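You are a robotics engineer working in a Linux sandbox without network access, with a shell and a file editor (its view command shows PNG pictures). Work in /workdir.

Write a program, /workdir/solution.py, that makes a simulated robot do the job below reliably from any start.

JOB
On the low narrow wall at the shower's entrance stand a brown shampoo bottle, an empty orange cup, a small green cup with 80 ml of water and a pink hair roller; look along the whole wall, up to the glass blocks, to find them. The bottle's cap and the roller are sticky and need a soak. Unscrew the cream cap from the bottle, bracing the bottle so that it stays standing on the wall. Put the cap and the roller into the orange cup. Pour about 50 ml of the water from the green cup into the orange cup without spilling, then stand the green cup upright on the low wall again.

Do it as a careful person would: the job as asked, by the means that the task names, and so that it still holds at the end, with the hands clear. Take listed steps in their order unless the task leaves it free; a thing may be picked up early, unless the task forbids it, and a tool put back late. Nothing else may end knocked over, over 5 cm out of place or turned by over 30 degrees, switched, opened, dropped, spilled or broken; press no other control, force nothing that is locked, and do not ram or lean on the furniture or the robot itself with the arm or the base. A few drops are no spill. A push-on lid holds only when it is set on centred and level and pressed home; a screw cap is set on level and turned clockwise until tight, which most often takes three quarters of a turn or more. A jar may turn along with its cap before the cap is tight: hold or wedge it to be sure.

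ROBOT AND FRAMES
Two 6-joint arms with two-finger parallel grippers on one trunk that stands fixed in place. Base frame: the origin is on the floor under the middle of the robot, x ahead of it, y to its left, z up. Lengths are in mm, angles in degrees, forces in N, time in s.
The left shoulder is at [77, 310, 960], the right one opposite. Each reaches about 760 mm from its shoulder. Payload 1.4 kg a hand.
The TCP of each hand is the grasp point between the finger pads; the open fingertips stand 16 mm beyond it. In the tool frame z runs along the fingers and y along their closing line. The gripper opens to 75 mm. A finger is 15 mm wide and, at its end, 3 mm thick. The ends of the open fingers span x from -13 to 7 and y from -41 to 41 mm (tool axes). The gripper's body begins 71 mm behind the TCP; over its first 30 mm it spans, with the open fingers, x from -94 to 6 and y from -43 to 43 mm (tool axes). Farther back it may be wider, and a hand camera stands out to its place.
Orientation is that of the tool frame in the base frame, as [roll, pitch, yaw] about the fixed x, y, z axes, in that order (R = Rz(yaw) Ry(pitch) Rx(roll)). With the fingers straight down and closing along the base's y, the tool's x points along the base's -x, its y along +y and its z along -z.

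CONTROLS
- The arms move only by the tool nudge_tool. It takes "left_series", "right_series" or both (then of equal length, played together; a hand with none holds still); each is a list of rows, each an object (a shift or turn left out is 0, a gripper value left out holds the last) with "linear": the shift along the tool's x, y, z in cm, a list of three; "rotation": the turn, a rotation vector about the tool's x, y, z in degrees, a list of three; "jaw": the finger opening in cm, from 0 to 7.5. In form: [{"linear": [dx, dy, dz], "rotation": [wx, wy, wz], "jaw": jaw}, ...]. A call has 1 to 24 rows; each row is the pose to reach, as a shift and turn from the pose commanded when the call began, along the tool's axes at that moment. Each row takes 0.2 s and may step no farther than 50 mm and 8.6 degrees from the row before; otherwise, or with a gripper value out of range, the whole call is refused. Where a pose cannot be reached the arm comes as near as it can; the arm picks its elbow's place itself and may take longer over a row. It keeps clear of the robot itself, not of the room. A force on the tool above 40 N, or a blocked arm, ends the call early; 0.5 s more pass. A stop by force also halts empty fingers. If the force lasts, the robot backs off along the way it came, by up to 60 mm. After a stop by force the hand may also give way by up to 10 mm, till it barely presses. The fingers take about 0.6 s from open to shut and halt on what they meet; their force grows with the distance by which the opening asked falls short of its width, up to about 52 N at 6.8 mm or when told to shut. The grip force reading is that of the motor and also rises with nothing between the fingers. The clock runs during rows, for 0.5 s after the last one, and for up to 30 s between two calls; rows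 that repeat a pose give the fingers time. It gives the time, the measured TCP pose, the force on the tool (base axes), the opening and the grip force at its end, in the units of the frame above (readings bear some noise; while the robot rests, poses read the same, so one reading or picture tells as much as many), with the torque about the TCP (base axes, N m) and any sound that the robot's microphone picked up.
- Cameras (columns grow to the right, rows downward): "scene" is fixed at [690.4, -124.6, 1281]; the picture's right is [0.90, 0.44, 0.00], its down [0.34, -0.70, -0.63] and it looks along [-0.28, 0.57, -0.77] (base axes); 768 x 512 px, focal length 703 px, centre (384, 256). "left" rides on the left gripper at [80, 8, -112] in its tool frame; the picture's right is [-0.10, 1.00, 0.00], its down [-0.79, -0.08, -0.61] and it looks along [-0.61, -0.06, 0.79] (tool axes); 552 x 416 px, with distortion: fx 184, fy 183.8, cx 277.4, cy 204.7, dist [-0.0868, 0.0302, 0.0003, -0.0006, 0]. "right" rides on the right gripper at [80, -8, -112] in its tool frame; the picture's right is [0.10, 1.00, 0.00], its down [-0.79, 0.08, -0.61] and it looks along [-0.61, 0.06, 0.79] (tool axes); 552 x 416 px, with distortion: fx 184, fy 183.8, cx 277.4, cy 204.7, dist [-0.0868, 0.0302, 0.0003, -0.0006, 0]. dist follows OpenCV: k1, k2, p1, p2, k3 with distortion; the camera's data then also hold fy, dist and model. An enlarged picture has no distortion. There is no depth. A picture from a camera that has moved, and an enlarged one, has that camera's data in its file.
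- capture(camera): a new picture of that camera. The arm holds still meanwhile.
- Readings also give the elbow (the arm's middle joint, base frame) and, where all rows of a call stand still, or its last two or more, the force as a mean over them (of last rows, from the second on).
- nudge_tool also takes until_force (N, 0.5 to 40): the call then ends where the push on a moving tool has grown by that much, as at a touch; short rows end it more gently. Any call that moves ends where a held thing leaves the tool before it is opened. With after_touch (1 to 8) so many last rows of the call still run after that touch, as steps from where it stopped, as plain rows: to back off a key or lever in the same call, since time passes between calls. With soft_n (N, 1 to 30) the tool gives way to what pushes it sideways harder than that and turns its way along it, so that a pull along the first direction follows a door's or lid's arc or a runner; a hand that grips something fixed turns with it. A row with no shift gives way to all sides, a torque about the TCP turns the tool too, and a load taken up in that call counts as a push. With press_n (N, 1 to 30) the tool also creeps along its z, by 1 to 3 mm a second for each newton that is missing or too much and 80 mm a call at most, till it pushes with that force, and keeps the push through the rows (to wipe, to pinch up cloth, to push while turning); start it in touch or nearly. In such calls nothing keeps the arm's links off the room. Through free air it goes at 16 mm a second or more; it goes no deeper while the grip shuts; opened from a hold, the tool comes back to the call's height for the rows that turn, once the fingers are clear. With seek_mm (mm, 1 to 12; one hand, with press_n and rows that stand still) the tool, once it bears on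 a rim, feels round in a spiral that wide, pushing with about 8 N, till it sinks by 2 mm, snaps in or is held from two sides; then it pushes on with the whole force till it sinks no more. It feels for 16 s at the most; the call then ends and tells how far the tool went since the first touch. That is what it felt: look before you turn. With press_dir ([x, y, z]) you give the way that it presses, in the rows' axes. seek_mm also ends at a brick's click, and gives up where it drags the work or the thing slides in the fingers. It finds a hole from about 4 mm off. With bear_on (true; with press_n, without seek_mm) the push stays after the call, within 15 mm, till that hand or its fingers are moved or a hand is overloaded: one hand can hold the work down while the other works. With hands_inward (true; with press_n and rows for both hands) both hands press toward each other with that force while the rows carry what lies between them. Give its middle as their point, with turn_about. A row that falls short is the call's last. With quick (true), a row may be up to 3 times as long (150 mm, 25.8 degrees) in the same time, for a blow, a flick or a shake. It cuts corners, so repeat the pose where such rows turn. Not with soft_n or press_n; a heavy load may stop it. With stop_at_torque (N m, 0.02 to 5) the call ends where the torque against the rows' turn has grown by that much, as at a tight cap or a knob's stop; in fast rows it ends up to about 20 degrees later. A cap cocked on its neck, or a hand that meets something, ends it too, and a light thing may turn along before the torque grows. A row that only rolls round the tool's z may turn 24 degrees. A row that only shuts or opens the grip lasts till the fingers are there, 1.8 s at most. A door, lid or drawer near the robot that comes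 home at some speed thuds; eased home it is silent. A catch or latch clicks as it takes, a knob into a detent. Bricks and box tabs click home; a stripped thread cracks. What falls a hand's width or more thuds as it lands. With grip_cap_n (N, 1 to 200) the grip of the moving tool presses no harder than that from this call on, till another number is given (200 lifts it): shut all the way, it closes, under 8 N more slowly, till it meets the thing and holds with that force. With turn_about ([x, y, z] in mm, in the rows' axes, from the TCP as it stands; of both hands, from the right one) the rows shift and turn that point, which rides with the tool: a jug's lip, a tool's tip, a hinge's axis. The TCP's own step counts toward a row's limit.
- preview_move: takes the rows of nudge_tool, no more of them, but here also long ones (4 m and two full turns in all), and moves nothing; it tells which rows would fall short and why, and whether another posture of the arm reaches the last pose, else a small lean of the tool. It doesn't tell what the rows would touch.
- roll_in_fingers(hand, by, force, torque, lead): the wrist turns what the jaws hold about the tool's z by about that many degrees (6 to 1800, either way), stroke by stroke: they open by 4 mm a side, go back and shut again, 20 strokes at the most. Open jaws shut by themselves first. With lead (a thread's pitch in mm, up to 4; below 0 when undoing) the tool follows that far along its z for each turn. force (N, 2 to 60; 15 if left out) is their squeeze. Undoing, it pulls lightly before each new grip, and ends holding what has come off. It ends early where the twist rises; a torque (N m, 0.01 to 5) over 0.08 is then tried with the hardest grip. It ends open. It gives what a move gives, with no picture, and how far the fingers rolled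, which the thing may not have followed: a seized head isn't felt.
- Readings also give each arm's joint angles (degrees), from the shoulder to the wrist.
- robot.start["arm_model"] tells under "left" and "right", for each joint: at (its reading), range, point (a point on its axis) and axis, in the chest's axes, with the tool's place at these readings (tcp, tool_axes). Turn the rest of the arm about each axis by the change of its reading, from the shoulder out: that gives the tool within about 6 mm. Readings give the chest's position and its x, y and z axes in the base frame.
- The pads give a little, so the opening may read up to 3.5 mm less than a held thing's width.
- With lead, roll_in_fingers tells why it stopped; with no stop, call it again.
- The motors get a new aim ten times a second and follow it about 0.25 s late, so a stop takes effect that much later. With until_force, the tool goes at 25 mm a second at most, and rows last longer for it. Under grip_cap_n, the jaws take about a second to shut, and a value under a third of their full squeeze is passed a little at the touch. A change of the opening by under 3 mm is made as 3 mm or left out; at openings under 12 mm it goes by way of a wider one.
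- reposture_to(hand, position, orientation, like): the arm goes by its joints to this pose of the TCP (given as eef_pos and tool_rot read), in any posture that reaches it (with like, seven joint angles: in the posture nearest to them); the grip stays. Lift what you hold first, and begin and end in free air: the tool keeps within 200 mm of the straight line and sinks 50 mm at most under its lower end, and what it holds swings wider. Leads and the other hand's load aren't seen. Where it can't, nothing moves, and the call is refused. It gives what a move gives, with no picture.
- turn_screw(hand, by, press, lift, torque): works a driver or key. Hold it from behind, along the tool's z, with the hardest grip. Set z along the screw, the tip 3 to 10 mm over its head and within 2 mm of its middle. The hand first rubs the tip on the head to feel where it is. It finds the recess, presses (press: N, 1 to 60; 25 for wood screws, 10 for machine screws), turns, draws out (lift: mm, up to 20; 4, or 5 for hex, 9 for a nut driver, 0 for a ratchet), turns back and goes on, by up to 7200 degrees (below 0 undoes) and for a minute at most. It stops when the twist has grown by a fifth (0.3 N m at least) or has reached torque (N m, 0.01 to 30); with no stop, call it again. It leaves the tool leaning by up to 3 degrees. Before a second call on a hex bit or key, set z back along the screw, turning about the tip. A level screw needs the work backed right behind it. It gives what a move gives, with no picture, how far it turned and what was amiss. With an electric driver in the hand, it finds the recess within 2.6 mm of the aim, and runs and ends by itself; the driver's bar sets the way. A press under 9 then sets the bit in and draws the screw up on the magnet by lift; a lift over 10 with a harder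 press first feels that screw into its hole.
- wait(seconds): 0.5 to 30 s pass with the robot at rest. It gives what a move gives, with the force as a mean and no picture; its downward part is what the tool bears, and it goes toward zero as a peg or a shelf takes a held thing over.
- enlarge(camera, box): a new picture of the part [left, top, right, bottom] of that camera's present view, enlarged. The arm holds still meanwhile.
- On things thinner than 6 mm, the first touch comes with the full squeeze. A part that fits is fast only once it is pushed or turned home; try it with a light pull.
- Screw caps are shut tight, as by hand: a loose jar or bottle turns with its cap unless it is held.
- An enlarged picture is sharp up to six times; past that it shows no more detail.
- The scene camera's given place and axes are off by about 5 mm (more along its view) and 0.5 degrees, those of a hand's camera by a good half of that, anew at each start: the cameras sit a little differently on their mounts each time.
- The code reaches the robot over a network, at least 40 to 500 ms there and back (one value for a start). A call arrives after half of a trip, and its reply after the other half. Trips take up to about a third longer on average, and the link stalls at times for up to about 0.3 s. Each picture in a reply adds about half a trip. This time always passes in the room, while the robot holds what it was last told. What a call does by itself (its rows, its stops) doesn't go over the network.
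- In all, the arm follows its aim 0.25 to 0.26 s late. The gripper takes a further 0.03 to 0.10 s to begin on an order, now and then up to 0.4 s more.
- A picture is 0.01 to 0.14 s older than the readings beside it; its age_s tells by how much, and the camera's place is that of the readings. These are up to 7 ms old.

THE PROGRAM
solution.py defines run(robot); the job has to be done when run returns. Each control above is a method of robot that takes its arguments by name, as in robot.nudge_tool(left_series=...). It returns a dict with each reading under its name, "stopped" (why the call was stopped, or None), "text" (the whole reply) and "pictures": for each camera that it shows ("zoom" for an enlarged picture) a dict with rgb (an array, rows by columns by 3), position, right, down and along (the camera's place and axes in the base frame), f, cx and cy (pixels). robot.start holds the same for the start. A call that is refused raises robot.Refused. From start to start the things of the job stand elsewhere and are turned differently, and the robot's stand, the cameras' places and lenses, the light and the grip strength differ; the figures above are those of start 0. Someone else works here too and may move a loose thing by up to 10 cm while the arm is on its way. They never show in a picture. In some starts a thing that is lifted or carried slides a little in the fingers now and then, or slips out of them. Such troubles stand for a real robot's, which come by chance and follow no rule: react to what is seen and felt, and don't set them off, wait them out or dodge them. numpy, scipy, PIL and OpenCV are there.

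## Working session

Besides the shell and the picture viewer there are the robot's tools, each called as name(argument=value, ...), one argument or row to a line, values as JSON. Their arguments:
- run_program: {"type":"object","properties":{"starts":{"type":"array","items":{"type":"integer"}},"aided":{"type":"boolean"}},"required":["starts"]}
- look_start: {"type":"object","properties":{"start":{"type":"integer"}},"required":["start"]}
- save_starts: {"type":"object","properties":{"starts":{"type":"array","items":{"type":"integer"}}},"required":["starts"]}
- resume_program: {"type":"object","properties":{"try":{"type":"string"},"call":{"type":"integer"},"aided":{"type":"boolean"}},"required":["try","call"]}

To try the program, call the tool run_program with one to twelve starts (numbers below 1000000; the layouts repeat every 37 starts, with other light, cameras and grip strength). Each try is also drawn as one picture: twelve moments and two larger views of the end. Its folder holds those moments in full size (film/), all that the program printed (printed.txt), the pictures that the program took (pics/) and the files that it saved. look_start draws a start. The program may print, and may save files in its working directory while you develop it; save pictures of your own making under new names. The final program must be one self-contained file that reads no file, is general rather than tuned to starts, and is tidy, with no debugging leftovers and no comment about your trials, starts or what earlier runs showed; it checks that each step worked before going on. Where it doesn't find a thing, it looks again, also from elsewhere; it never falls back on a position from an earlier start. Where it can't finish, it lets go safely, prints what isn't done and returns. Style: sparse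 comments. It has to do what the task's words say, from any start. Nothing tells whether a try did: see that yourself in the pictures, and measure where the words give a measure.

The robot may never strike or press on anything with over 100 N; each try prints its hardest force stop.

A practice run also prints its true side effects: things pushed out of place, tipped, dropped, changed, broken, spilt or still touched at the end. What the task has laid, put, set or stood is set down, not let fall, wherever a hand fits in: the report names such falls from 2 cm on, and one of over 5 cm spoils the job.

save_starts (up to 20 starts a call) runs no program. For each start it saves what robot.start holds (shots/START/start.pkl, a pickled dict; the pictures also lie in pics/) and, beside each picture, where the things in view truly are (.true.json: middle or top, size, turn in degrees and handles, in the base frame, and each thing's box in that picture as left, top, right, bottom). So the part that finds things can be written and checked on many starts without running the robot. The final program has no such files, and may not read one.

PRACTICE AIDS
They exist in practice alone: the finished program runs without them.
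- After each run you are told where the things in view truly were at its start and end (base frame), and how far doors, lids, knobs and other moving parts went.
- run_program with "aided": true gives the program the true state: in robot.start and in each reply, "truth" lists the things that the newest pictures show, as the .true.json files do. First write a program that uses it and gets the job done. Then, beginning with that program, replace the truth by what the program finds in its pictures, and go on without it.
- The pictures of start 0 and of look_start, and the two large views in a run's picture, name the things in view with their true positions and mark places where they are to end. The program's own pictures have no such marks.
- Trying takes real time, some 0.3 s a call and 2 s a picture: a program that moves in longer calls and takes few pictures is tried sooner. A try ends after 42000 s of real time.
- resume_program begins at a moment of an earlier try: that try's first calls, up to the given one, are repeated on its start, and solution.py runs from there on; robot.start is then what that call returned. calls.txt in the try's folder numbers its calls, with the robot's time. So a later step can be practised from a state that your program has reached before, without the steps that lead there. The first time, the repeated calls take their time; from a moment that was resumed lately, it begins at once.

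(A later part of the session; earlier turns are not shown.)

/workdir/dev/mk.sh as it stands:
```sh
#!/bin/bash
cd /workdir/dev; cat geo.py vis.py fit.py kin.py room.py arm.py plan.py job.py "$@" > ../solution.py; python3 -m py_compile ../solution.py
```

```bash
cd /workdir/dev; cat plan.py
```

```text
HEADINGS = np.arange(0.0, 360, 10)
CAP_FOOT = 164.6
CAP_GRIP = 182.0
HOVER = 6.0
STEEPEN = 0.4
GAP = 11.0
PRESS = 4.5
OVERSHOOT = 8.0

# Least marks to ask of a plan, and what settling for them counts in shifts.
MARGINS = (7, 0), (3.5, 2), (0.5, 6)

# Ways to hold the bottle, the firmest first: pitch, height, and how far the grasp point stays short of its axis.
STANCES = ((10, 95, 14), (10, 110, 20), (15, 95, 20), (20, 80, 20), (15, 110, 22), (20, 95, 24), (15, 122, 27),
           (20, 110, 27), (20, 120, 28), (22, 126, 30), (25, 130, 31), (28, 134, 32))

# Height of the grasp point, open and shut width of the fingers, their force, the mass, and the pitches that suit.
Grip = collections.namedtuple("Grip", "height opening width force mass pitches")
PITCHES = (90, 80, 100, 70, 110, 60, 120, 50, 130, 40, 30)
GRIPS = {"orange": Grip(80, 75, 66, 12, 0.05, PITCHES), "green": Grip(46, 75, 58, 20, 0.1, PITCHES),
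         "bottle": Grip(180, 52, 31, 45, 0.28, PITCHES[:-1]),
         "roller": Grip(62, 58, 37, 15, 0.02, (90, 82, 98, 74, 106)), "cap": Grip(21, 50, 31, 20, 0.0, PITCHES[:5])}
BY_FLAT_SIDES, BY_NARROW_SIDES = Grip(132, 60, 41, 25, 0.28, PITCHES), Grip(136, 75, 68, 25, 0.28, PITCHES)

Grasp = collections.namedtuple("Grasp", "arm grip heading pitch")
Shift = collections.namedtuple("Shift", "mark grasp goal yaw lift turn_at")


def grips(thing, cap_tight):
    """Ways to take a thing: the grip, its headings, and what counts against it."""
    ways = [(GRIPS[thing.name], HEADINGS, 0)]
    if thing.name == "bottle":
        lengthwise = bearing(thing.R[:, 0]) + np.array([0, 180])
        ways = ways[:cap_tight] + [(BY_FLAT_SIDES, lengthwise, 2), (BY_NARROW_SIDES, lengthwise + 90, 8)]
    return ways


def among(room, *things):
    return supposing(room, things={**room.things, **{thing.name: thing for thing in things}})


def without(room, name):
    return supposing(room, things={key: thing for key, thing in room.things.items() if key != name})


def alone(arm):
    return supposing(arm.room, arms=[arm])


def holding(thing, arm, grip, heading, pitch):
    return supposing(arm, held=thing.into(thing.p + grip.height * UP, aim(heading, pitch)), opening=grip.width)


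def backed(p, R, back, steepen=0.0):
    """A pose on the way in, that far back along the fingers, which there point down by more (degrees per mm)."""
    R = R @ turn([0, steepen * back, 0])
    return p - back * R[..., 2], R


def rate(arm, stages, opening, **spare):
    """Marks for sets of tool poses (p, R), all of which the hand has to take; below 0 they won't do."""
    angles = [arm.solve(np.broadcast_to(p, R.shape[:-1]), R) for p, R in stages]
    marks = np.min([arm.ease(q) for q in angles], 0) - 3
    ease, gap = marks.copy(), np.full(marks.shape, 18.0)
    for q in angles:
        good = marks > 0
        if good.any():
            gap[good] = np.minimum(gap[good], arm.clearance(q[good], opening, **spare) - 3)
            marks[good] = np.minimum(gap[good], 2 * ease[good])
    return np.where(marks > 0, marks + 0.1 * np.minimum(ease, 20), -1)


def rate_grasps(thing, arm, grip, headings, pitch):
    p, R = thing.p + grip.height * UP, aim(headings, pitch)
    with among(arm.room, thing), supposing(arm, held=None), alone(arm):
        return rate(arm, [backed(p, R, back) for back in (0, 25, 55)] + [(p + 25 * UP, R)], grip.opening,
                    **{thing.name: 14}, wall=8 * (thing.name == "cap"))


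def shift_poses(start, shift, yaw, turn_at):
    """Tool poses that shift a thing and turn it about the upright on the given part of the way."""
    t = np.linspace(0, 1, int(max(np.linalg.norm(shift) / 12, abs(yaw) / 5)) + 3)
    turned = ramp(t, *turn_at) * yaw
    return start[0] + t[:, None] * shift, Rotation.from_rotvec(turned[:, None] * UP, degrees=True).as_matrix() @ start[1]


def in_between(room, thing, goal):
    ends = sorted([room.along(thing), room.along(goal)])
    return [other for other in room.things.values() if other.name != thing.name and ends[0] < room.along(other) < ends[1]]


def plan_shift(room, goal, yaws, least):
    """The best way to take a thing to its goal, as low over the wall as may be, turning it by one of the yaws."""
    thing, choices = room.things[goal.name], []
    lift = max([HOVER] + [SIZES[other.name][3] + 15 for other in in_between(room, thing, goal)])
    for arm, (grip, headings, drawback) in itertools.product(room.arms, grips(thing, room.cap_tight)):
        headings, pitches = grid(headings, grip.pitches).T
        first = rate_grasps(thing, arm, grip, headings, pitches)
        headings, pitches, first = (values[first > least] for values in (headings, pitches, first))
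        for yaw in yaws if len(first) else ():
            marks = np.minimum(first, rate_grasps(thing.moved(goal.p, yaw), arm, grip, headings + yaw, pitches))
            choices += [Shift(mark - abs(pitch - 90) / 20 - abs(yaw) / 40 - drawback, Grasp(arm, grip, heading, pitch),
                              goal, yaw, lift, None) for mark, heading, pitch in zip(marks, headings, pitches) if mark > least]
    drops = np.arange(0, lift - HOVER, 15)[:, None] * UP
    for choice in sorted(choices, key=lambda choice: -choice.mark)[:25]:
        arm, grip, heading, pitch = choice.grasp
        start = thing.p + (grip.height + lift) * UP, aim(heading, pitch)
        for turn_at in (0, 1), (0.5, 1), (0, 0.5), (0.3, 0.7):
            p, R = shift_poses(start, goal.p - thing.p, choice.yaw, turn_at)
            path = arm.solve(np.vstack([p, p[0] - drops, p[-1] - drops]), np.vstack([R, R[[0, -1]].repeat(len(drops), 0)]))
            with without(room, thing.name), holding(thing, *choice.grasp), alone(arm):
                gaps = arm.clearance(path, wall=10)
            if arm.ease(path).min() > 2 and gaps.min() > min(3, gaps[0] - 0.5):
                return choice._replace(turn_at=turn_at)
    return None


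def make_room(room, site, gaps, before=None, between=GAP):
    """New places that leave gaps on both sides of the site, with so many things toward the wall's free end."""
    others = sorted((thing for thing in room.things.values() if thing.name != site.name), key=room.along)
    if before is None:
        before = sum(room.along(thing) < room.along(room.things[site.name]) for thing in others)
    goals = []
    for side, row, gap in zip((-1, 1), (others[:before][::-1], others[before:]), gaps):
        edge = np.max(side * room.local(surface(site))[:, 0]) + gap
        for thing in row:
            extent = side * (room.local(surface(thing))[:, 0] - room.along(thing))
            u = edge + extent.max()
            if side * room.along(thing) > u - 4:
                break
            if u > (225 if side < 0 else 205):
                return None
            goals.insert(0, thing.moved(room.spot(side * u, -8)))
            edge = u + extent.max() + between
    return goals


def astray(thing, home):
    return np.linalg.norm(thing.p - home.p) > 41 or abs(wrap(bearing(thing.R[:, 0]) - bearing(home.R[:, 0]))) > 23


def effort(room, homes, goals):
    """What it takes to bring things to the goals, and home again. Lifting one over another counts most."""
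    total = 0
    for k, goal in enumerate(goals):
        thing = room.things[goal.name]
        with among(room, *goals[:k]):
            total += 1 + np.linalg.norm(goal.p - thing.p) / 200 + 7 * bool(in_between(room, thing, goal))
        total += astray(goal, homes.get(goal.name, goal))
    return total


def cheapest_first(choices):
    """The (least mark, goals, ...) of choices (effort, goals, ...); small margins count as more effort."""
    distinct = {(np.array([goal.p for goal in choice[1]]).tobytes(), *choice[2:]): choice for choice in choices}
    ranked = [(choice[0] + extra, least, *choice[1:]) for choice in distinct.values() for least, extra in MARGINS]
    return [choice[1:] for choice in sorted(ranked, key=lambda choice: choice[0])]


def plan_shifts(room, goals, yaws, least):
    """Shifts to all the goals, one after the other; yaws are those of the last. None if one can't be done."""
    shifts = []
    for goal in goals:
        free = {"green": (0, -40, 40, -80, 80), "roller": (0, -40, 40)}.get(goal.name, (0,))
        with among(room, *goals[:len(shifts)]):
            shifts.append(plan_shift(room, goal, (yaws if goal is goals[-1] else None) or free, least))
        if shifts[-1] is None:
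            return None
    return shifts


def plan_stroke(turner, bottle, least):
    """Sweep, pitch and first heading of a wide counter-clockwise turn that the hand can give the cap."""
    p, choices = bottle.p + CAP_GRIP * UP, []
    for pitch in 90, 100, 110, 80:
        marks = rate(turner, [backed(p, aim(HEADINGS, pitch), back) for back in (0, 30)], 42, bottle=14)
        runs = np.minimum.accumulate([np.roll(marks, -n) for n in range(13)])
        runs[:3] = 0
        worth = np.where(runs > least, np.arange(13)[:, None] + np.minimum(runs, 8), 0) - abs(pitch - 90) / 8
        steps, first = np.unravel_index(worth.argmax(), worth.shape)
        choices.append((worth.max(), 10 * steps, pitch, HEADINGS[first]))
    return max(choices)[1:]


def brace_pose(bottle, heading, pitch, height, short):
    p = bottle.p + np.multiply.outer(height, UP) - aim(heading, 0)[..., 2] * np.asarray(short)[..., None]
    return p, aim(heading, pitch)


def plan_brace(holder, turner, bottle, headings, least):
    """A stance for holding the bottle by its flat sides while the other hand turns the cap, or None."""
    choices = np.array([(heading, *stance) for stance in STANCES for heading in headings])
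    p, R = brace_pose(bottle, *choices.T)
    with without(holder.room, "bottle"), alone(holder):
        marks = rate(holder, [backed(p, R, back, STEEPEN) for back in (0, 25, 55)], 62)
    q = holder.solve(p, R)
    marks[holder.ease(q + holder.give(PRESS, q)) < 1.5] = -1
    order = np.argsort(np.arange(len(marks)) // len(headings) / 2 - np.minimum(marks, 10))
    for k in order[marks[order] > least][:4]:
        placed = bottle.moved(bottle.p, wrap(choices[k, 0] - bearing(bottle.R[:, 0]), 180))
        with supposing(holder, q=holder.solve(p[k], R[k]), opening=40), among(holder.room, placed):
            if plan_stroke(turner, placed, 3 + least / 2)[0] >= 35 + 5 * least:
                return tuple(choices[k])
    return None


def plan_opening(room, homes, enough):
    """The shifts, as few and short as may be, that let both hands at the bottle; then the holder and its stance."""
    bottle, choices = room.things["bottle"], []
    for holder, turner in room.arms, room.arms[::-1]:
        heading = bearing(bottle.p - holder.chain.base)
        heading += wrap(bearing(bottle.R[:, 0]) - heading, 180)
        for offsets in [0], [-3, 3], [-6, 6]:
            stance = plan_brace(holder, turner, bottle, heading + np.array(offsets), enough)
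            if stance:
                return [], holder, stance
        for u in range(-200, 200, 12):
            offset = (room.spot(u, 10) - holder.chain.base)[:2]
            site = bottle.moved(room.spot(u, 10), wrap(bearing(offset) - bearing(bottle.R[:, 0]), 180))
            for gap, before, between in itertools.product((GAP, 35, 60, 95), range(4), (GAP, 25, 60)):
                goals = make_room(room, site, (gap, GAP), before, between) if 400 < np.linalg.norm(offset) < 690 else None
                if goals is not None:
                    choices.append((effort(room, homes, goals + [site]), goals + [site], u, holder, turner))

    @functools.cache
    def suits(u, holder, turner, least):
        with supposing(room, things={}):
            return stance_at(bottle.moved(room.spot(u, 10)), holder, turner, least)

    def stance_at(site, holder, turner, least):
        return plan_brace(holder, turner, site, bearing(site.p - holder.chain.base) + np.arange(-25, 26, 5), max(least, 2))

    for least, goals, u, holder, turner in cheapest_first(choices):
        with among(room, *goals):
            stance = suits(u, holder, turner, least) and stance_at(goals[-1], holder, turner, least)
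        shifts = stance and plan_shifts(room, goals, [wrap(stance[0] - bearing(bottle.R[:, 0]), 180)], least)
        if shifts:
            return shifts, holder, stance
    raise Trouble("there is no place where both hands get at the bottle")


def plan_return(room, homes, name):
    """Shifts that bring a thing back, as near to its old place and bearing as the hand gets with ease."""
    thing, (u, v, _), choices = room.things[name], room.local(homes[name].p), []
    yaw = wrap(bearing(homes[name].R[:, 0]) - bearing(thing.R[:, 0]))
    before = sum(room.along(other) < u for other in room.things.values() if other is not thing)
    for short, off in itertools.product((0, -15, 15, -26, 26, 35), (0, -10, 10, -19, 19) if name == "bottle" else [0]):
        site = thing.moved(room.spot(u - short, np.clip(v, -6, 6)), yaw + off)
        for goals in make_room(room, site, (GAP, GAP)), make_room(room, site, (GAP, GAP), before):
            if goals is not None and not astray(site, homes[name]):
                goals.append(site)
                choices.append((effort(room, homes, goals) + abs(short) / 30 + abs(off) / 15, goals, yaw + off))
    for least, goals, yaw in cheapest_first(choices):
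        shifts = plan_shifts(room, goals, [yaw], least)
        if shifts:
            return shifts
    return []


def plan_access(room, homes, name, plan):
    """Shifts that take a thing's neighbours far enough off for the plan to be made, and that plan."""
    options = (make_room(room, room.things[name], gaps) for gaps in itertools.product((0, 30, 50, 75), (0, 45, 65, 90)))
    for least, goals in cheapest_first([(effort(room, homes, goals), goals) for goals in options if goals is not None]):
        with among(room, *goals):
            found = plan(least)
        shifts = plan_shifts(room, goals, None, least) if found else None
        if shifts is not None:
            return shifts, found
    raise Trouble(f"no hand gets from the {name} to the orange cup")


def plan_dip(arm, floor, leans):
    """Marks and tool poses that bring the held thing as near to that floor in the orange cup as the fingers fit."""
    cup, opening, heights = arm.room.things["orange"], arm.opening + 6, np.arange(150, 50, -2.0)
    held, plans = surface(arm.held), []
    points = np.vstack([hand_points(round(opening)), held])
    for lean in leans:
        pitch = np.degrees(np.arctan2(-arm.held.R[2, 2], -arm.held.R[0, 2])) + lean
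        R, choices = aim(0, pitch), []
        lowest = heights + (held @ R[2]).min()
        for aside in 0, -3, -6:
            gaps = cup.distance(cup.p + heights[:, None, None] * UP + [aside, 0, 0] + points @ R.T).min(1)
            k = max(np.argmin(np.r_[(gaps > 2.5) & (lowest > floor), False]) - 1, 0)
            choices.append((lowest[k] - aside / 4, aside, heights[k], max(112 - lowest[k], 40)))
        fall, aside, height, rise = min(choices)
        p, R = cup.p + height * UP + aside * aim(HEADINGS, 0)[..., 2], aim(HEADINGS, pitch)
        with without(arm.room, cup.name), alone(arm):
            marks = rate(arm, [(p + k * rise * UP, R) for k in (0, 0.5, 1)], opening)
        worth = np.minimum(marks, 10) - (fall - floor) / 4 - abs(lean) / 1.5
        plans += [(worth[k], p[k], R[k], rise) for k in np.flatnonzero(marks > 0)]
    return plans


def water(level, tilt=0.0):
    """Millilitres in the green cup under a level that, with the cup tilted, meets its lowest side at that height."""
    z = np.arange(3.5, 60, 0.25)
    radius = 21.6 + 0.085 * z
    reach = 21.6 + 0.085 * level - (level - z) / np.tan(np.radians(tilt + 1e-6))
    angle = 2 * np.arccos(np.clip(reach / radius, -1, 1))
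    return np.sum(radius ** 2 * (angle - np.sin(angle))) / 8000


def tilt_to_keep(volume):
    return next((tilt for tilt in np.arange(0, 76, 0.25) if water(60, tilt) <= volume), 76.0)


def pour_tilts(first, last):
    """Row by row, a brisk tip past the last tilt and back; a slow stream would run down the cup's outside."""
    down = np.r_[np.arange(first + 6, last - 7, 7), last + np.linspace(-4, OVERSHOOT, 7)]
    down = np.minimum(down, first + 7 * np.arange(1, len(down) + 1))
    return np.r_[down, np.arange(down[-1] - 6, first, -7), first]


def pour_poses(held, cup, R, toward, tilts):
    """Tool poses that tip the held cup from upright (R) with its lip just over the other cup's rim."""
    lip = held.p + 60 * held.R[:, 2] + 29.9 * toward @ R
    inset = np.interp(tilts, (0, 27, 45, 70), (-8, 17, 24, 28))
    slope = np.radians(tilts + 5)
    rise = np.maximum((inset * np.cos(slope) + 5) / np.sin(slope), np.interp(tilts, (0, 60), (20, 4)))
    turns = Rotation.from_rotvec(tilts[:, None] * np.cross(UP, toward), degrees=True).as_matrix() @ R
    return cup.p + (95 + np.minimum(rise, 68))[:, None] * UP + (inset - 34)[:, None] * toward - turns @ lip, turns


def nearest_grasp(marks, heading, least):
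    marks = np.where(marks > least, np.minimum(marks, 12) - np.abs(wrap(HEADINGS - heading)) / 40, -99)
    return marks.max(), HEADINGS[marks.argmax()]


def plan_pour(room, tilt, least):
    """The grasp on the green cup, the heading for pouring, and 0 to tip the cup ahead or 180 to tip it back."""
    green, grip, cup, choices = room.things["green"], GRIPS["green"], room.things["orange"], []
    tilts = np.linspace(0, tilt + OVERSHOOT + 2, 7)
    for arm, pitch in itertools.product(room.arms, grip.pitches):
        first = rate_grasps(green, arm, grip, HEADINGS, pitch)
        for way in (0, 180) if first.max() > least else ():
            with without(room, "green"), holding(green, arm, grip, 0, pitch), alone(arm):
                poses = [pour_poses(arm.held, cup, aim(heading, pitch), aim(heading + way, 0)[:, 2], tilts)
                         for heading in HEADINGS]
                marks = rate(arm, zip(*(np.swapaxes(part, 0, 1) for part in zip(*poses))), None, orange=10)
            for k in np.flatnonzero(marks > least):
                mark, heading = nearest_grasp(first, HEADINGS[k], least)
                choices.append((mark + min(marks[k], 12), Grasp(arm, grip, heading, pitch), HEADINGS[k], way))
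    return max(choices, key=lambda choice: choice[0])[1:] if choices else None


def plan_drop(room, name, floor, least):
    """A grasp on a thing with which it can be lowered into the orange cup, or None."""
    thing, grip, choices = room.things[name], GRIPS[name], []
    for arm, pitch in itertools.product(room.arms, grip.pitches):
        first = rate_grasps(thing, arm, grip, HEADINGS, pitch)
        if first.max() > least:
            with without(room, name), holding(thing, arm, grip, 0, pitch):
                dips = plan_dip(arm, floor, [0])
            for dip, _, R, _ in dips:
                mark, heading = nearest_grasp(first, bearing(R[:, 1]) - 90, least)
                choices.append((mark + dip, Grasp(arm, grip, heading, pitch)))
    return max(choices, key=lambda choice: choice[0])[1] if choices else None


def plan_stand(arm, near, R, opening):
    """Marks, feet and tool axes for standing the held thing on a free part of the wall, if may be near that place."""
    u, yaws = grid(np.arange(-220, 201, 10), np.arange(-180, 180, 15)).T
    feet = arm.room.spot(u, -3)
    R = Rotation.from_rotvec(yaws[:, None] * UP, degrees=True).as_matrix() @ arm.upright_at(near, R)[1]
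    p = feet - R @ arm.held.p
    with alone(arm):
        marks = rate(arm, [(p + height * UP, R) for height in (HOVER, 25)], None, wall=10)
        with supposing(arm, held=None):
            marks = np.minimum(marks, rate(arm, [backed(p, R, back) for back in (0, 25, 55)], opening))
    worth = np.minimum(marks, 10) - np.linalg.norm(feet - near, axis=1) / 15 - np.abs(yaws) / 40
    return worth[marks > 0], feet[marks > 0], R[marks > 0]
```

```bash
cd /workdir/dev; cat job.py
```

```text
PULL, THREAD = 4.0, 3.0
PORTION = 50.0


class Job:
    def __init__(self, robot):
        self.robot, self.room = robot, Room(robot)
        self.arms = self.left, self.right = [Arm(robot, self.room, side) for side in ("left", "right")]
        self.homes, self.full, self.upset, self.missed = {}, None, False, None

    def other(self, arm):
        return self.right if arm is self.left else self.left

    def highest_first(self):
        return sorted(self.arms, key=lambda arm: -arm.place()[0][2])

    def park(self, arm, beside=None):
        """Take an arm away from the wall, the scene camera's sight of it, and the other arm at the angles beside."""
        def gaps(q):
            with supposing(self.other(arm), q=self.other(arm).q if beside is None else beside):
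                return arm.clearance(q, thin=4)

        if arm.parked and (beside is None or gaps(arm.q) > 30):
            return
        outward = 1 if arm is self.left else -1
        swing, reach, height, pitch, roll = grid(
            np.arange(-50, 41, 15), (170, 220, 270), (880, 950, 1020), (90, 60), (-60, 0, 60)).T
        p = np.c_[arm.chain.base[:2] + reach[:, None] * aim(outward * swing, 0)[:, :2, 2], height]
        goals = arm.solve(p, aim(outward * swing, pitch, roll))
        good = (arm.ease(goals) > 5) & (self.room.local(p)[:, 0] < WALL_END - 60)
        goals, swing = goals[good], swing[good]
        X, radii = arm.cloud(goals, thin=6)
        wall = self.room.spot(*grid(np.arange(-250, 250, 30), [0], (0, 100, 190)).T)
        sight = cKDTree(np.linspace(wall, self.room.eye.p, 30).reshape(-1, 3)).query(X)[0] - radii
        work = box_distance(self.room.local(X), (-330, -110, 0), (WALL_END, 110, 420)) - radii
        gap = np.minimum(arm.clearance(goals, thin=4), gaps(goals))
        arm.travel(goals, 3 * np.minimum(gap, 55) + np.minimum(sight.min(1), 60) + np.minimum(work.min(1), 80)
                   + np.minimum(swing, 0) - np.abs(goals - arm.q).sum(1) / 20)
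        arm.parked = True

    def park_both(self):
        for arm in self.highest_first():
            self.park(arm)

    def view_from_above(self, arm, u, unlike=()):
        """Bring the hand's camera over that part of the wall, in a posture unlike the given ones."""
        self.park(self.other(arm))
        target = self.room.spot(u, 0, 60)
        along, across, height, heading, pitch, roll = grid(
            (-60, 0, 60), (0, 50), (250, 290), (-40, -20, 0, 20, 40), (50, 70, 90), (-50, 0, 50)).T
        R = aim(bearing(target - arm.chain.base) + heading, pitch, roll)
        p = self.room.spot(u + along, across, height)
        goals = arm.solve(p, R)
        sight = unit(target - p - R @ CAMERA)[:, None] @ R @ [-0.2, 0, 0.98]
        good = (arm.ease(goals) > 6) & (sight[:, 0] > 0.85)
        goals, sight = goals[good], sight[good, 0]
        marks = np.minimum(arm.clearance(goals, thin=4) - 2 * arm.vagueness(), 30) + 100 * sight
        for q in unlike:
            marks += np.minimum(np.abs(goals - q).sum(1), 150) / 8
        arm.travel(goals, marks)

    def peer_into(self, name, slant):
        """Close views into a cup from the hands' cameras, that many degrees off its axis."""
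        heading, pitch, height = grid(HEADINGS, np.array([88, 100, 110]) - slant, (260, 300)).T
        eye = self.room.things[name].p + height[:, None] * (UP - np.tan(np.radians(slant)) * aim(heading, 0)[..., 2])
        R = aim(heading, pitch)
        for arm in sorted(self.arms, key=lambda arm: arm.parked):
            goals = arm.solve(eye - R @ CAMERA, R)
            self.park(self.other(arm))
            goals = goals[arm.ease(goals) > 3]
            gaps = arm.clearance(goals, thin=2) if len(goals) else np.zeros(0)
            if (gaps > 12).any():
                arm.travel(goals[gaps > 12], (np.minimum(gaps, 30) - np.abs(goals - arm.q).sum(1) / 8)[gaps > 12])
                yield arm.closeup(surface(self.room.things[name]))

    def get_bearings(self, arm):
        """Let an arm find out how it sits, by looking at the things from a few postures."""
        places = sorted(map(self.room.along, self.room.things.values()),
                        key=lambda u: np.linalg.norm(self.room.spot(u) - arm.chain.base))
        postures = []
        for u in np.resize(np.minimum(places[:2], 60), 4):
            self.view_from_above(arm, u, postures)
            postures.append(arm.q)
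            arm.calibrate()
            matches = arm.look()[1]
            if len(postures) > 1 and sum(map(sound, matches.values())) > 1:
                return
        raise Trouble(f"the {arm.side} hand's camera does not make out the things")

    def survey(self, names):
        """Look with the scene camera. Where someone has moved a thing, its home moves with it."""
        before, seen, moved = dict(self.room.things), self.room.survey(names), []
        for name in sorted(seen & before.keys()):
            old, new = before[name], self.room.things[name]
            distance = np.linalg.norm(new.p - old.p)
            moved += [name] if distance > 8 else []
            if distance > 20 and name in self.homes:
                self.homes[name] = self.homes[name].moved(self.homes[name].p + new.p - old.p,
                                                          bearing(new.R[:, 0]) - bearing(old.R[:, 0]))
        return seen, moved

    def watch(self):
        seen, moved = self.survey(list(self.room.things))
        if moved:
            raise Trouble(f"moved: {', '.join(moved)}")
        return seen

    def find(self, names):
        """Make sure where things stand: by the scene camera, and failing that by the hands' cameras."""
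        self.park_both()
        missing = set(names) - self.survey(names)[0]
        for u, arm in itertools.product((60, -60, 130, -170), self.arms):
            if missing and not arm.held and np.linalg.norm((self.room.spot(u) - arm.chain.base)[:2]) < 650:
                try:
                    self.view_from_above(arm, u)
                except NoWay:
                    continue
                view, matches = arm.look()
                missing -= {name for name, match in matches.items() if sound(match)}
                found = {name: self.room.search(view, name) for name in missing}
                self.room.things.update((name, thing) for name, thing in found.items() if thing)
                missing = {name for name, thing in found.items() if not thing}
        if missing:
            raise Trouble(f"not found: {', '.join(missing)}")

    def stand_off(self, arm, p, R, height=205):
        """Angles for waiting over a pose, if may be with the whole hand above the tallest thing."""
        goals = arm.solve(p + np.arange(0, 200, 15)[:, None] * UP, np.tile(R, (14, 1, 1)))
        goals = goals[:max(1, np.argmin(np.r_[arm.ease(goals) > 1, False]))]
        lowest = self.room.local(arm.cloud(goals, thin=4)[0])[..., 2].min(1)
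        return goals[np.argmax(np.minimum(lowest, height) + 3 * np.minimum(arm.clearance(goals, thin=2), 25))]

    def reach(self, arm, name, offset, R, opening, steepen=0.0):
        """Bring the open fingers round a thing, with their grasp point at that offset from its foot."""
        planned = self.room.things[name].p
        goal = lambda back: backed(self.room.things[name].p + offset, R, back, steepen)
        arm.jaw(opening)
        arm.travel(self.stand_off(arm, *goal(55)))
        self.watch()
        arm.look()
        arm.travel(arm.solve(*goal(55)), pace=18)
        self.watch()
        for back in 55, 25, 0:
            arm.way_out = opening, 55 - back, steepen
            arm.line(*goal(back), within=1.5 if back else 1)
            match = arm.look()[1][name]
            missed = not sound(match) and match.total > 40 and name != self.missed and name not in self.watch()
            if missed or np.linalg.norm(self.room.things[name].p - planned) > 9:
                self.missed = name
                raise Trouble(f"the {name} does not show where it was")
        self.missed = None
        arm.line(*goal(0), within=1)

    def let_go(self, arm, opening):
        if arm.push:
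            arm.bear_down(0)
        arm.held, arm.load = None, 0.0
        arm.jaw(opening)
        arm.droop = np.zeros(6)

    def withdraw(self, arm):
        """Open the fingers and draw them back the way they came."""
        opening, depth, steepen = arm.way_out
        self.let_go(arm, opening)
        path = arm.straight(arm.place(), backed(*arm.place(), depth, steepen))
        path = path[:max(2, np.argmin(np.r_[arm.ease(path) > -2, False]))]
        if not arm.allowed(path):
            self.park(self.other(arm))
        arm.way_out = None
        arm.follow(path, 10)

    def pick(self, name, grasp):
        arm, grip, heading, pitch = grasp
        self.park(self.other(arm), arm.solve(self.room.things[name].p + grip.height * UP, aim(heading, pitch)))
        self.reach(arm, name, grip.height * UP, aim(heading, pitch), grip.opening)
        if abs(arm.jaw(0, grip.force) - grip.width + 1) > 5:
            raise Trouble(f"the fingers did not close on the {name} as they should")
        arm.held, arm.load, arm.width = self.room.things.pop(name).into(*arm.place()), grip.mass, arm.opening
        arm.held.p[1] = 0
        self.room.sighted.pop(name, None)
        arm.rise(HOVER, pace=3, within=1.5)
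        arm.look()

    def put_down(self, arm):
        """Note the held thing as standing on the wall right under where it is."""
        thing = arm.held.out_of(*arm.place())
        self.room.things[thing.name] = Thing(thing.name, np.r_[thing.p[:2], WALL_HEIGHT],
                                             turn(bearing(thing.R[:, 0]) * UP), thing.parts)
        arm.held = None
        return thing.name

    def set_down(self, arm, foot, R):
        """Stand the held thing on the wall from just above, and draw the hand back."""
        for _ in range(2):
            arm.look()
            arm.line(*arm.upright_at(foot + HOVER * UP, R), pace=8, within=1.5)
        arm.line(*arm.upright_at(foot + 2 * UP, R), pace=3, within=1.5)
        arm.line(*arm.upright_at(foot - 2 * UP, R), pace=3)
        name = self.put_down(arm)
        self.withdraw(arm)
        match = arm.look()[1][name]
        if name not in self.room.survey([name]) and not sound(match):
            raise Trouble(f"the {name} does not show where it was set down")

    def stand(self, arm, near, R):
        """Carry the held thing to a free part of the wall and set it down."""
        marks, feet, turns = plan_stand(arm, near, R, arm.way_out[0])
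        k = arm.travel(arm.solve(feet + 20 * UP - turns @ arm.held.p, turns), marks, pace=12)
        self.watch()
        self.set_down(arm, feet[k], turns[k])

    def shift(self, shifts):
        for _, grasp, goal, yaw, lift, turn_at in shifts:
            arm = grasp.arm
            self.pick(goal.name, grasp)
            if lift > HOVER:
                arm.rise(lift - HOVER)
            way = (goal.p - arm.held.out_of(*arm.place()).p) * [1, 1, 0]
            arm.sweep(*shift_poses(arm.place(), way, yaw, turn_at), pace=10)
            self.set_down(arm, goal.p, aim(grasp.heading + yaw, grasp.pitch))

    def put_back(self, name):
        if astray(self.room.things[name], self.homes[name]):
            self.shift(plan_return(self.room, self.homes, name))

    def brace(self, holder, stance):
        bottle = self.room.things["bottle"]
        p, R = brace_pose(bottle, *stance)
        self.park(self.other(holder), holder.solve(p, R))
        self.reach(holder, "bottle", p - bottle.p, R, 62, STEEPEN)
        if not 30 < holder.jaw(0, 30) < 47:
            raise Trouble("the fingers did not close on the bottle's flat sides")
        order = holder.chain.inverse(*holder.order)
        holder.bear_down(next((force for force in (PRESS, 3.5, 2.5) if holder.ease(order + holder.give(force)) > 2.5), 1.5))

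    def comes_away(self, turner, holder):
        """Try the cap with a light pull, and if it yields, with as much again."""
        height = lambda: turner.place()[0][2] - holder.place()[0][2]
        low, pull = height(), turner.give(-PULL)
        free_rise = turner.place(turner.q + pull)[0][2] - turner.place()[0][2]
        for pulls, share in (1, 0.25), (2, 0.8):
            turner.strain(pull)
            if height() - low < share * free_rise:
                turner.strain(-pulls * pull)
                return False
        return True

    def unscrew(self, turner, holder):
        """Turn the cap stroke by stroke till it comes away."""
        sweep, pitch, first = plan_stroke(turner, self.room.things["bottle"], 0.5)
        if sweep < 20:
            raise Trouble("there is no room to turn the cap")
        self.reach(turner, "bottle", CAP_GRIP * UP, aim(first, pitch), 44)
        for turned in range(sweep, 1100, sweep):
            if abs(turner.jaw(0, 40) - 30) > 4:
                raise Trouble("the fingers did not close on the cap")
            self.room.cap_tight, turner.width = False, turner.opening
            cap = Thing("cap", turner.place()[0] - (CAP_GRIP - CAP_FOOT) * UP).into(*turner.place())
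            for part in np.array_split(np.arange(sweep // 5), sweep // 55 + 1):
                turner.sweep(*shift_poses(turner.place(), len(part) * THREAD / 72 * UP, 5 * len(part), (0, 1)), pace=20)
            if self.comes_away(turner, holder) and turner.grips():
                turner.held, self.room.things["bottle"].parts = cap, SHAPES["bottle"][:1]
                return
            self.let_go(turner, 42)
            grasp = lambda: self.room.things["bottle"].p + (CAP_GRIP + THREAD * min(turned / 360, 1)) * UP
            turner.sweep(np.tile(grasp(), (13, 1)), aim(first + np.linspace(sweep, 0, 13), pitch), pace=25)
            turner.look()
            turner.line(grasp(), aim(first, pitch), within=1.2)
        raise Trouble("the cap does not come off")

    def open_bottle(self):
        for enough in 4, 0.3, 0.3:
            shifts, holder, stance = plan_opening(self.room, self.homes, enough)
            if not shifts:
                break
            self.shift(shifts)
        turner = self.other(holder)
        self.brace(holder, stance)
        self.unscrew(turner, holder)
        turner.travel(self.stand_off(turner, *turner.place(), 270), pace=15)
        turner.look()
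        self.withdraw(holder)

    def put_in(self, arm, floor):
        """Lower what the hand holds into the orange cup, as deep as the fingers fit, and let it go."""
        self.park(self.other(arm))
        self.watch()
        cup = self.room.things["orange"]
        plans = plan_dip(arm, floor, (0, -5, 5, -10, 10, -20, 20, -30, 30))
        goals = np.array([arm.solve(p + rise * UP, R) for _, p, R, rise in plans]).reshape(-1, 6)
        marks = np.array([plan[0] for plan in plans]) - np.abs(goals - arm.q).sum(1) / 100
        _, p, R, rise = plans[arm.travel(goals, marks)]
        self.watch()
        for k in 1, 0.5, 0:
            arm.look()
            arm.line(p + self.room.things["orange"].p - cup.p + k * rise * UP, R, pace=8, within=1)
        self.let_go(arm, arm.opening + 6)
        arm.way_out = None
        arm.rise(rise)

    def in_cup(self, name):
        return any(shows_inside(view, self.room.things["orange"], name) for view in self.peer_into("orange", 0))

    def soak(self, name, floor):
        """Get a thing into the orange cup, onto what lies there up to that height, and see that it is in."""
        arm = next((arm for arm in self.arms if arm.held), None)
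        if not arm:
            if name not in self.room.things:
                if self.in_cup(name):
                    return
                self.find([name])
            shifts, grasp = plan_access(self.room, self.homes, name, functools.partial(plan_drop, self.room, name, floor))
            self.shift(shifts)
            self.pick(name, grasp)
            arm = grasp.arm
        self.put_in(arm, floor)
        if not self.in_cup(name):
            raise Trouble(f"the {name} does not show in the orange cup")

    def soak_cap(self):
        if len(self.room.things["bottle"].parts) > 1:
            self.open_bottle()
        self.soak("cap", 2)

    def soak_roller(self):
        self.put_back("bottle")
        self.soak("roller", 33)

    def measure(self):
        """Millilitres in the green cup."""
        self.find(["green"])
        from_afar = self.room.scene(self.room.eye.frame(surface(self.room.things["green"])))
        for view in itertools.chain([from_afar], self.peer_into("green", 28)):
            known = self.room.things["green"]
            cup, match = refit(view, known, standing(known, 10), self.room.things.values(), (8, 5, 3, 2, 1, 1))
            level = sound(match) and waterline(view, cup)
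            if level:
                return water(level)
        raise Trouble("the water in the green cup does not show")

    def tip(self, volume, keep):
        """Pour from the green cup, which holds that volume, all but what it is to keep, and stand it down again."""
        first, last = tilt_to_keep(volume) - 11, tilt_to_keep(keep)
        shifts, (grasp, heading, way) = plan_access(self.room, self.homes, "green",
                                                    functools.partial(plan_pour, self.room, last))
        self.shift(shifts)
        arm, place = grasp.arm, self.room.things["green"].p
        self.pick("green", grasp)

        def poses(tilts):
            R = arm.upright_at(place, aim(heading, grasp.pitch))[1]
            return pour_poses(arm.held, self.room.things["orange"], R, aim(heading + way, 0)[:, 2], np.array(tilts))

        arm.travel(arm.solve(*poses([0]))[0], pace=12)
        self.watch()
        arm.look()
        arm.sweep(*poses(np.linspace(0, first, 12)), pace=10)
        self.watch()
        for _ in range(4):
            arm.look()
            p, R = (part[0] for part in poses([first]))
            settled = sound(arm.held_match) and np.linalg.norm(p - arm.place()[0]) < 4
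            arm.line(p, R, within=1)
            if settled:
                break
        else:
            raise Trouble("it does not show how the green cup lies in the fingers")
        path = arm.solve(*poses(pour_tilts(first, last)))
        if not arm.allowed(path):
            raise Trouble("the hand can't tip the green cup far enough")
        arm.send(path)
        arm.sweep(*poses(np.linspace(first, 0, 12)), pace=10)
        arm.look()
        self.stand(arm, place, aim(grasp.heading, grasp.pitch))

    def pour(self):
        for _ in range(3):
            volume = self.measure()
            self.full = self.full or volume
            if self.full - volume > PORTION - 8:
                return
            self.tip(volume, self.full - PORTION)
        raise Trouble("too little water has gone into the orange cup")

    def start(self):
        if self.room.R is None and not self.room.locate_wall():
            for arm in self.arms:
                arm.rise(60)
            raise Trouble("the wall is not in sight")
        self.room.survey(STANDING)
        for arm in self.right, self.left:
            arm.calibrate()
            arm.look()
            self.park(arm)
        self.room.things, self.room.sighted = {}, {}
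        self.find(STANDING)
        for arm in self.right, self.left:
            self.get_bearings(arm)
        self.homes = {name: self.room.things[name] for name in ("bottle", "orange")}

    def tidy(self):
        self.empty_hands()
        for name in self.homes:
            self.put_back(name)
        self.find([*self.homes, "green"])
        if any(astray(self.room.things[name], home) for name, home in self.homes.items()):
            raise Trouble("the bottle or the orange cup is out of its place")

    def empty_hands(self, keep=None):
        for arm in self.highest_first():
            if arm.held and not arm.grips():
                if arm.held.out_of(*arm.place()).p[2] < WALL_HEIGHT + 25:
                    self.put_down(arm)
                else:
                    self.let_go(arm, 60)
                    arm.way_out = None
            if arm.way_out and not arm.held:
                self.withdraw(arm)
        for arm in self.arms:
            if arm.held and arm.held.name != keep:
                p, R = arm.place()
                level = arm.upright_at(p, R)[1]
                arm.line(p + 30 * UP * (np.linalg.norm(turn_of(level @ R.T)) > 10), level, pace=20)
                arm.look()
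                self.stand(arm, np.r_[arm.held.out_of(*arm.place()).p[:2], WALL_HEIGHT], level)

    def recover(self):
        """Get the hands off the things, empty but for the cap, and see where everything stands now."""
        reply = self.robot.wait(seconds=1)
        for arm in self.arms:
            arm.read(reply)
        if self.homes:
            self.survey(list(self.room.things))
            self.empty_hands(keep="cap")
            if not any(arm.held for arm in self.arms):
                with contextlib.suppress(Trouble):
                    self.find(list(self.room.things))
        self.upset = False

    def attempt(self, step):
        """Do a step; after a mishap put things right and try again. Returns whether it worked."""
        for _ in range(6):
            try:
                if self.upset:
                    self.recover()
                step()
                return True
            except (Trouble, self.robot.Refused) as trouble:
                self.upset = True
                print(f"Trouble: {trouble}")
        return False

    def leave(self):
        """Take the hands away, whatever has become of the job."""
        if self.room.R is not None:
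            self.empty_hands()
            self.park_both()


def run(robot):
    job = Job(robot)
    steps = {"find the things": job.start, "unscrew the cap and put it into the orange cup": job.soak_cap,
             "put the roller into the orange cup": job.soak_roller, "pour the water and stand the green cup down": job.pour}
    undone = list(itertools.dropwhile(lambda name: job.attempt(steps[name]), steps))
    if job.homes and not job.attempt(job.tidy):
        undone.append("put the bottle and the orange cup back")
    job.upset = False
    if not job.attempt(job.leave):
        undone.append("take the hands away")
    print("Not done: " + "; ".join(undone) if undone else "Done.")
```

```bash
cd /workdir/dev; cat spy.py e8.py ed.py
```

```text
import pickle, time, traceback, sys
np.set_printoptions(precision=1, suppress=True, linewidth=200)
NM={'green':'dosing cup','roller':'heated roller','orange':'rinsing cup','bottle':'shampoo bottle','cap':'shampoo bottle cap'}
class Spy:
    def __init__(s,robot):
        s.r=robot; s.start=robot.start; s.Refused=robot.Refused; s.log=[]; s.truth={}; s.note(robot.start); s.t=0
    def note(s,o):
        for t in o.get('truth',[]) or []: s.truth[t['name']]=t
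        if 't' in o: s.t=o['t']
    def __getattr__(s,name):
        def call(**kw):
            o=getattr(s.r,name)(**kw); s.note(o)
            e=dict(o)
            if e.get('pictures'): e['pictures']={k:{**p,'rgb':cv2.imencode('.png',p['rgb'])[1]} for k,p in e['pictures'].items()}
            s.log.append((name,kw,e))
            if o.get('stopped') or 'short' in o.get('text','') or 'sound' in o.get('text','') or 'heard' in o.get('text',''): print('  !!',len(s.log),name,o.get('stopped'),[l for l in o['text'].split('\n') if 'short' in l or 'sound' in l or 'heard' in l])
            return o
        return call
    def T(s,k):
        t=s.truth.get(NM[k]); return t and f"{k}{[int(x) for x in t['centre']]} y{t['yaw']:.0f} t{t['tilt']}"+''.join(f' {a}={b}' for a,b in t.items() if a not in('name','centre','size','yaw','tilt','foot_top_z'))
    def save(s): pickle.dump((s.start,s.log),open('log.pkl','wb')); pickle.dump(VIEWS,open('views.pkl','wb'))
def trace(cls,name,show):
    f=getattr(cls,name)
    def g(self,*a,**k):
        t=time.process_time(); o=f(self,*a,**k); print(f'[{len(SPY.log)} {SPY.t:.0f}s cpu{time.process_time()-t:.1f}] {getattr(self,"side","")[:1]} {name}',show(self,o,*a,**k)); return o
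    setattr(cls,name,g)
def _look(self,o):
    return (f'held {self.held_match.share:.2f}/{self.held_match.hits} {self.held.p} {self.held.R[:,2]*57.3} ' if self.held else '')+' '.join(f'{k[0]}{m.share:.2f}/{m.hits}' for k,m in o[1].items())+f' vague {self.vagueness():.1f}'
def overlay(self,view):
    VIEWS.append((len(SPY.log),view.p,view.R,np.packbits(view.free>0.5),[(t.name,t.p,t.R,len(t.parts)) for t in list(self.room.things.values())+([self.held.out_of(*self.place())] if self.held else [])]))
VIEWS=[]
_l=Arm.look
def look(self):
    a=self.place(); b={k:t.p for k,t in self.room.things.items()}; o=_l(self)
    overlay(self,o[0]); print(f'[{len(SPY.log)} {SPY.t:.0f}s] {self.side[0]} look',_look(self,o),'jump',difference(self.place(),a),'things',' '.join(f'{np.linalg.norm(t.p-b[k]):.1f}' for k,t in self.room.things.items())); return o
Arm.look=look
import builtins
_OUT=open('trace.txt','w')
def print(*a,**k): builtins.print(*a,file=_OUT,flush=True)
trace(Arm,'calibrate',lambda s,o:(s.mount,round(s.mount_match,2)))
trace(Arm,'travel',lambda s,o,goal,*a,**k:f'q {goal[o].round()} err {np.round(s.q-goal[o],2).tolist()}')
trace(Arm,'line',lambda s,o,p,R,**k:f'{p} miss {difference(s.place(),(p,R))}')
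trace(Arm,'anchor',lambda s,o:f'adrift {s.adrift}')
trace(Arm,'jaw',lambda s,o,*a:f'{a} {o}')
trace(Job,'survey',lambda s,o,names:f'unseen {set(names)-o[0] or ""} moved {o[1] or ""}')
def spied(body):
    def run(robot):
        global SPY
        SPY=Spy(robot)
        try: body(SPY)
        except Exception: print(traceback.format_exc()); builtins.print(traceback.format_exc()[-500:])
        finally: SPY.save()
    return run
import io,os
class _P(pickle.Pickler):
    def persistent_id(s,o):
        if isinstance(o,Spy): return 'robot'
        if isinstance(o,type) and o.__module__==__name__: return o.__name__
class _U(pickle.Unpickler):
    def persistent_load(s,i): return SPY if i=='robot' else globals()[i]
def checkpoint(job):
    with supposing(job.room.eye,maps={},rgb=None,hsv=None,raw=None,near=None): _P(open(f'ck{BASE+len(SPY.log)}.pkl','wb')).dump(job)
BASE=0
def restore(run,call):
    global BASE
    BASE=call; SPY.log+=[]; return _U(open(f'/workdir/runs/{run}/ck{call}.pkl','rb')).load()
def _ck(name):
    f=getattr(Job,name)
    def g(self,*a,**k):
        o=f(self,*a,**k); checkpoint(self); print(f'CK {BASE+len(SPY.log)} after {name}'); return o
    setattr(Job,name,g)
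for _n in 'start','pick','set_down','put_in','open_bottle','brace': _ck(_n)
G=lambda g:f'{g.arm.side[0]}{g.grip.width}/{g.heading:.0f}/{g.pitch:.0f}'
trace(Job,'pick',lambda s,o,n,g:f'{n} {G(g)} {SPY.T(n)}')
trace(Job,'set_down',lambda s,o,*a:' '.join(str(SPY.T(n)) for n in s.room.things))
trace(Job,'brace',lambda s,o,h,st:f'{np.round(st)} {SPY.T("bottle")}')
trace(Job,'comes_away',lambda s,o,t,h:f'{o} {t.opening} {SPY.T("bottle")} {SPY.T("cap")}')
trace(Job,'in_cup',lambda s,o,n:f'{n} {o} {SPY.T(n)}')
trace(Job,'measure',lambda s,o:builtins.print(f'ml {o:.1f}') or f'{o:.1f}')
trace(Job,'recover',lambda s,o:' '.join(str(SPY.T(n)) for n in s.room.things))
_p=print
def print(*a,**k):
    _p(*a)
    if a and str(a[0]).startswith(('Trouble','Done','Not done')): builtins.print(len(SPY.log),*[str(x)[:110] for x in a])
run=spied(run)
class Ed:
    def __init__(s,f): s.f=f; s.s=open(f).read()
    def rep(s,a,b,n=1):
        assert s.s.count(a)==n,(s.s.count(a),a); s.s=s.s.replace(a,b); return s
    def cut(s,a,b,new):
        i=s.s.index(a); j=s.s.index(b,i) if b else len(s.s); s.s=s.s[:i]+new+s.s[j:]; return s
    def __enter__(s): return s
    def __exit__(s,t,*a):
        if t is None: open(s.f,'w').write(s.s)
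```

```bash
cd /workdir/dev; ./mk.sh spy.py e8.py; sed -n 20,85p arm.py | head -5; grep -n "def __init__" arm.py; sed -n '/self.load, self.push/,/def calibrate/p' arm.py
```

```text
def carried(points, p, R):
    return points @ np.swapaxes(R, -1, -2) + p[..., None, :]


63:    def __init__(self, robot, room, side):
        self.load, self.push, self.width, self.way_out, self.parked = 0.0, 0.0, 0.0, None, False
        self.read(robot.start)
        self.order, self.adrift = self.chain.forward(self.q)[:2], False
        room.arms.append(self)

    def read(self, reply):
        R = Rotation.from_euler("xyz", reply[self.side + "_tool_rot"], degrees=True).as_matrix()
        self.q = self.chain.inverse(np.array(reply[self.side + "_eef_pos"]), R)
        self.opening, self.joints = reply[self.side + "_opening"], reply[self.side + "_joint angles"]

    def bend(self, q, flaws):
        return flaws[:6] + flaws[6:12] * (self.chain.torques(q, self.load) - USUAL_TORQUES) - self.slack * np.eye(6)[0]

    def place(self, q=None, flaws=None):
        q, flaws = self.q if q is None else q, self.flaws if flaws is None else flaws
        p, R = self.chain.forward(q + self.bend(q, flaws))[:2]
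        tilt = turn(flaws[15:])
        return (p - self.chain.base) @ tilt.T + self.chain.base + flaws[12:15], tilt @ R

    def solve(self, p, R):
        tilt = turn(self.flaws[15:])
        q = self.chain.inverse((p - self.chain.base - self.flaws[12:15]) @ tilt + self.chain.base, tilt.T @ R)
        return q - self.bend(q - self.bend(q, self.flaws), self.flaws)

    def slopes(self, pose_of):
        pose = pose_of(self.flaws)
        return np.column_stack([difference(pose_of(self.flaws + step), pose) * 100 for step in np.eye(len(FLAWS)) / 100])

    def vagueness(self):
        """How far the hand may be from where it is thought to be (mm)."""
        A = self.slopes(lambda flaws: self.place(flaws=flaws))[:3]
        return np.sqrt(np.trace(A @ self.doubt @ A.T))

    def learn(self, pose_of, seen, noise):
        before = self.flaws
        for _ in range(3):
            A = self.slopes(pose_of)
            gain = self.doubt @ A.T @ np.linalg.inv(A @ self.doubt @ A.T + noise)
            self.flaws = before + gain @ (difference(seen, pose_of(self.flaws)) + A @ (self.flaws - before))
        self.doubt = self.doubt - gain @ A @ self.doubt

    def picture(self, box=WHOLE_PICTURE):
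        """The hand camera's view, placed in the tool frame."""
        view = View(self.robot.enlarge(camera=self.side, box=box)["pictures"]["zoom"])
        p, R = self.chain.forward(self.q)[:2]
        view.p, view.R = (view.p - p) @ R + self.mount, R.T @ view.R
        return view

    def closeup(self, points):
        """An enlarged view of the points, placed in the room."""
        whole = self.look()[0]
        view, (p, R) = self.picture(whole.frame(points)), self.place()
        for solid in hand_solids(self.opening):
            view.paint(view.free, solid, 0, 5)
        view.p, view.R = p + R @ view.p, R @ view.R
        return view

    def calibrate(self):
```

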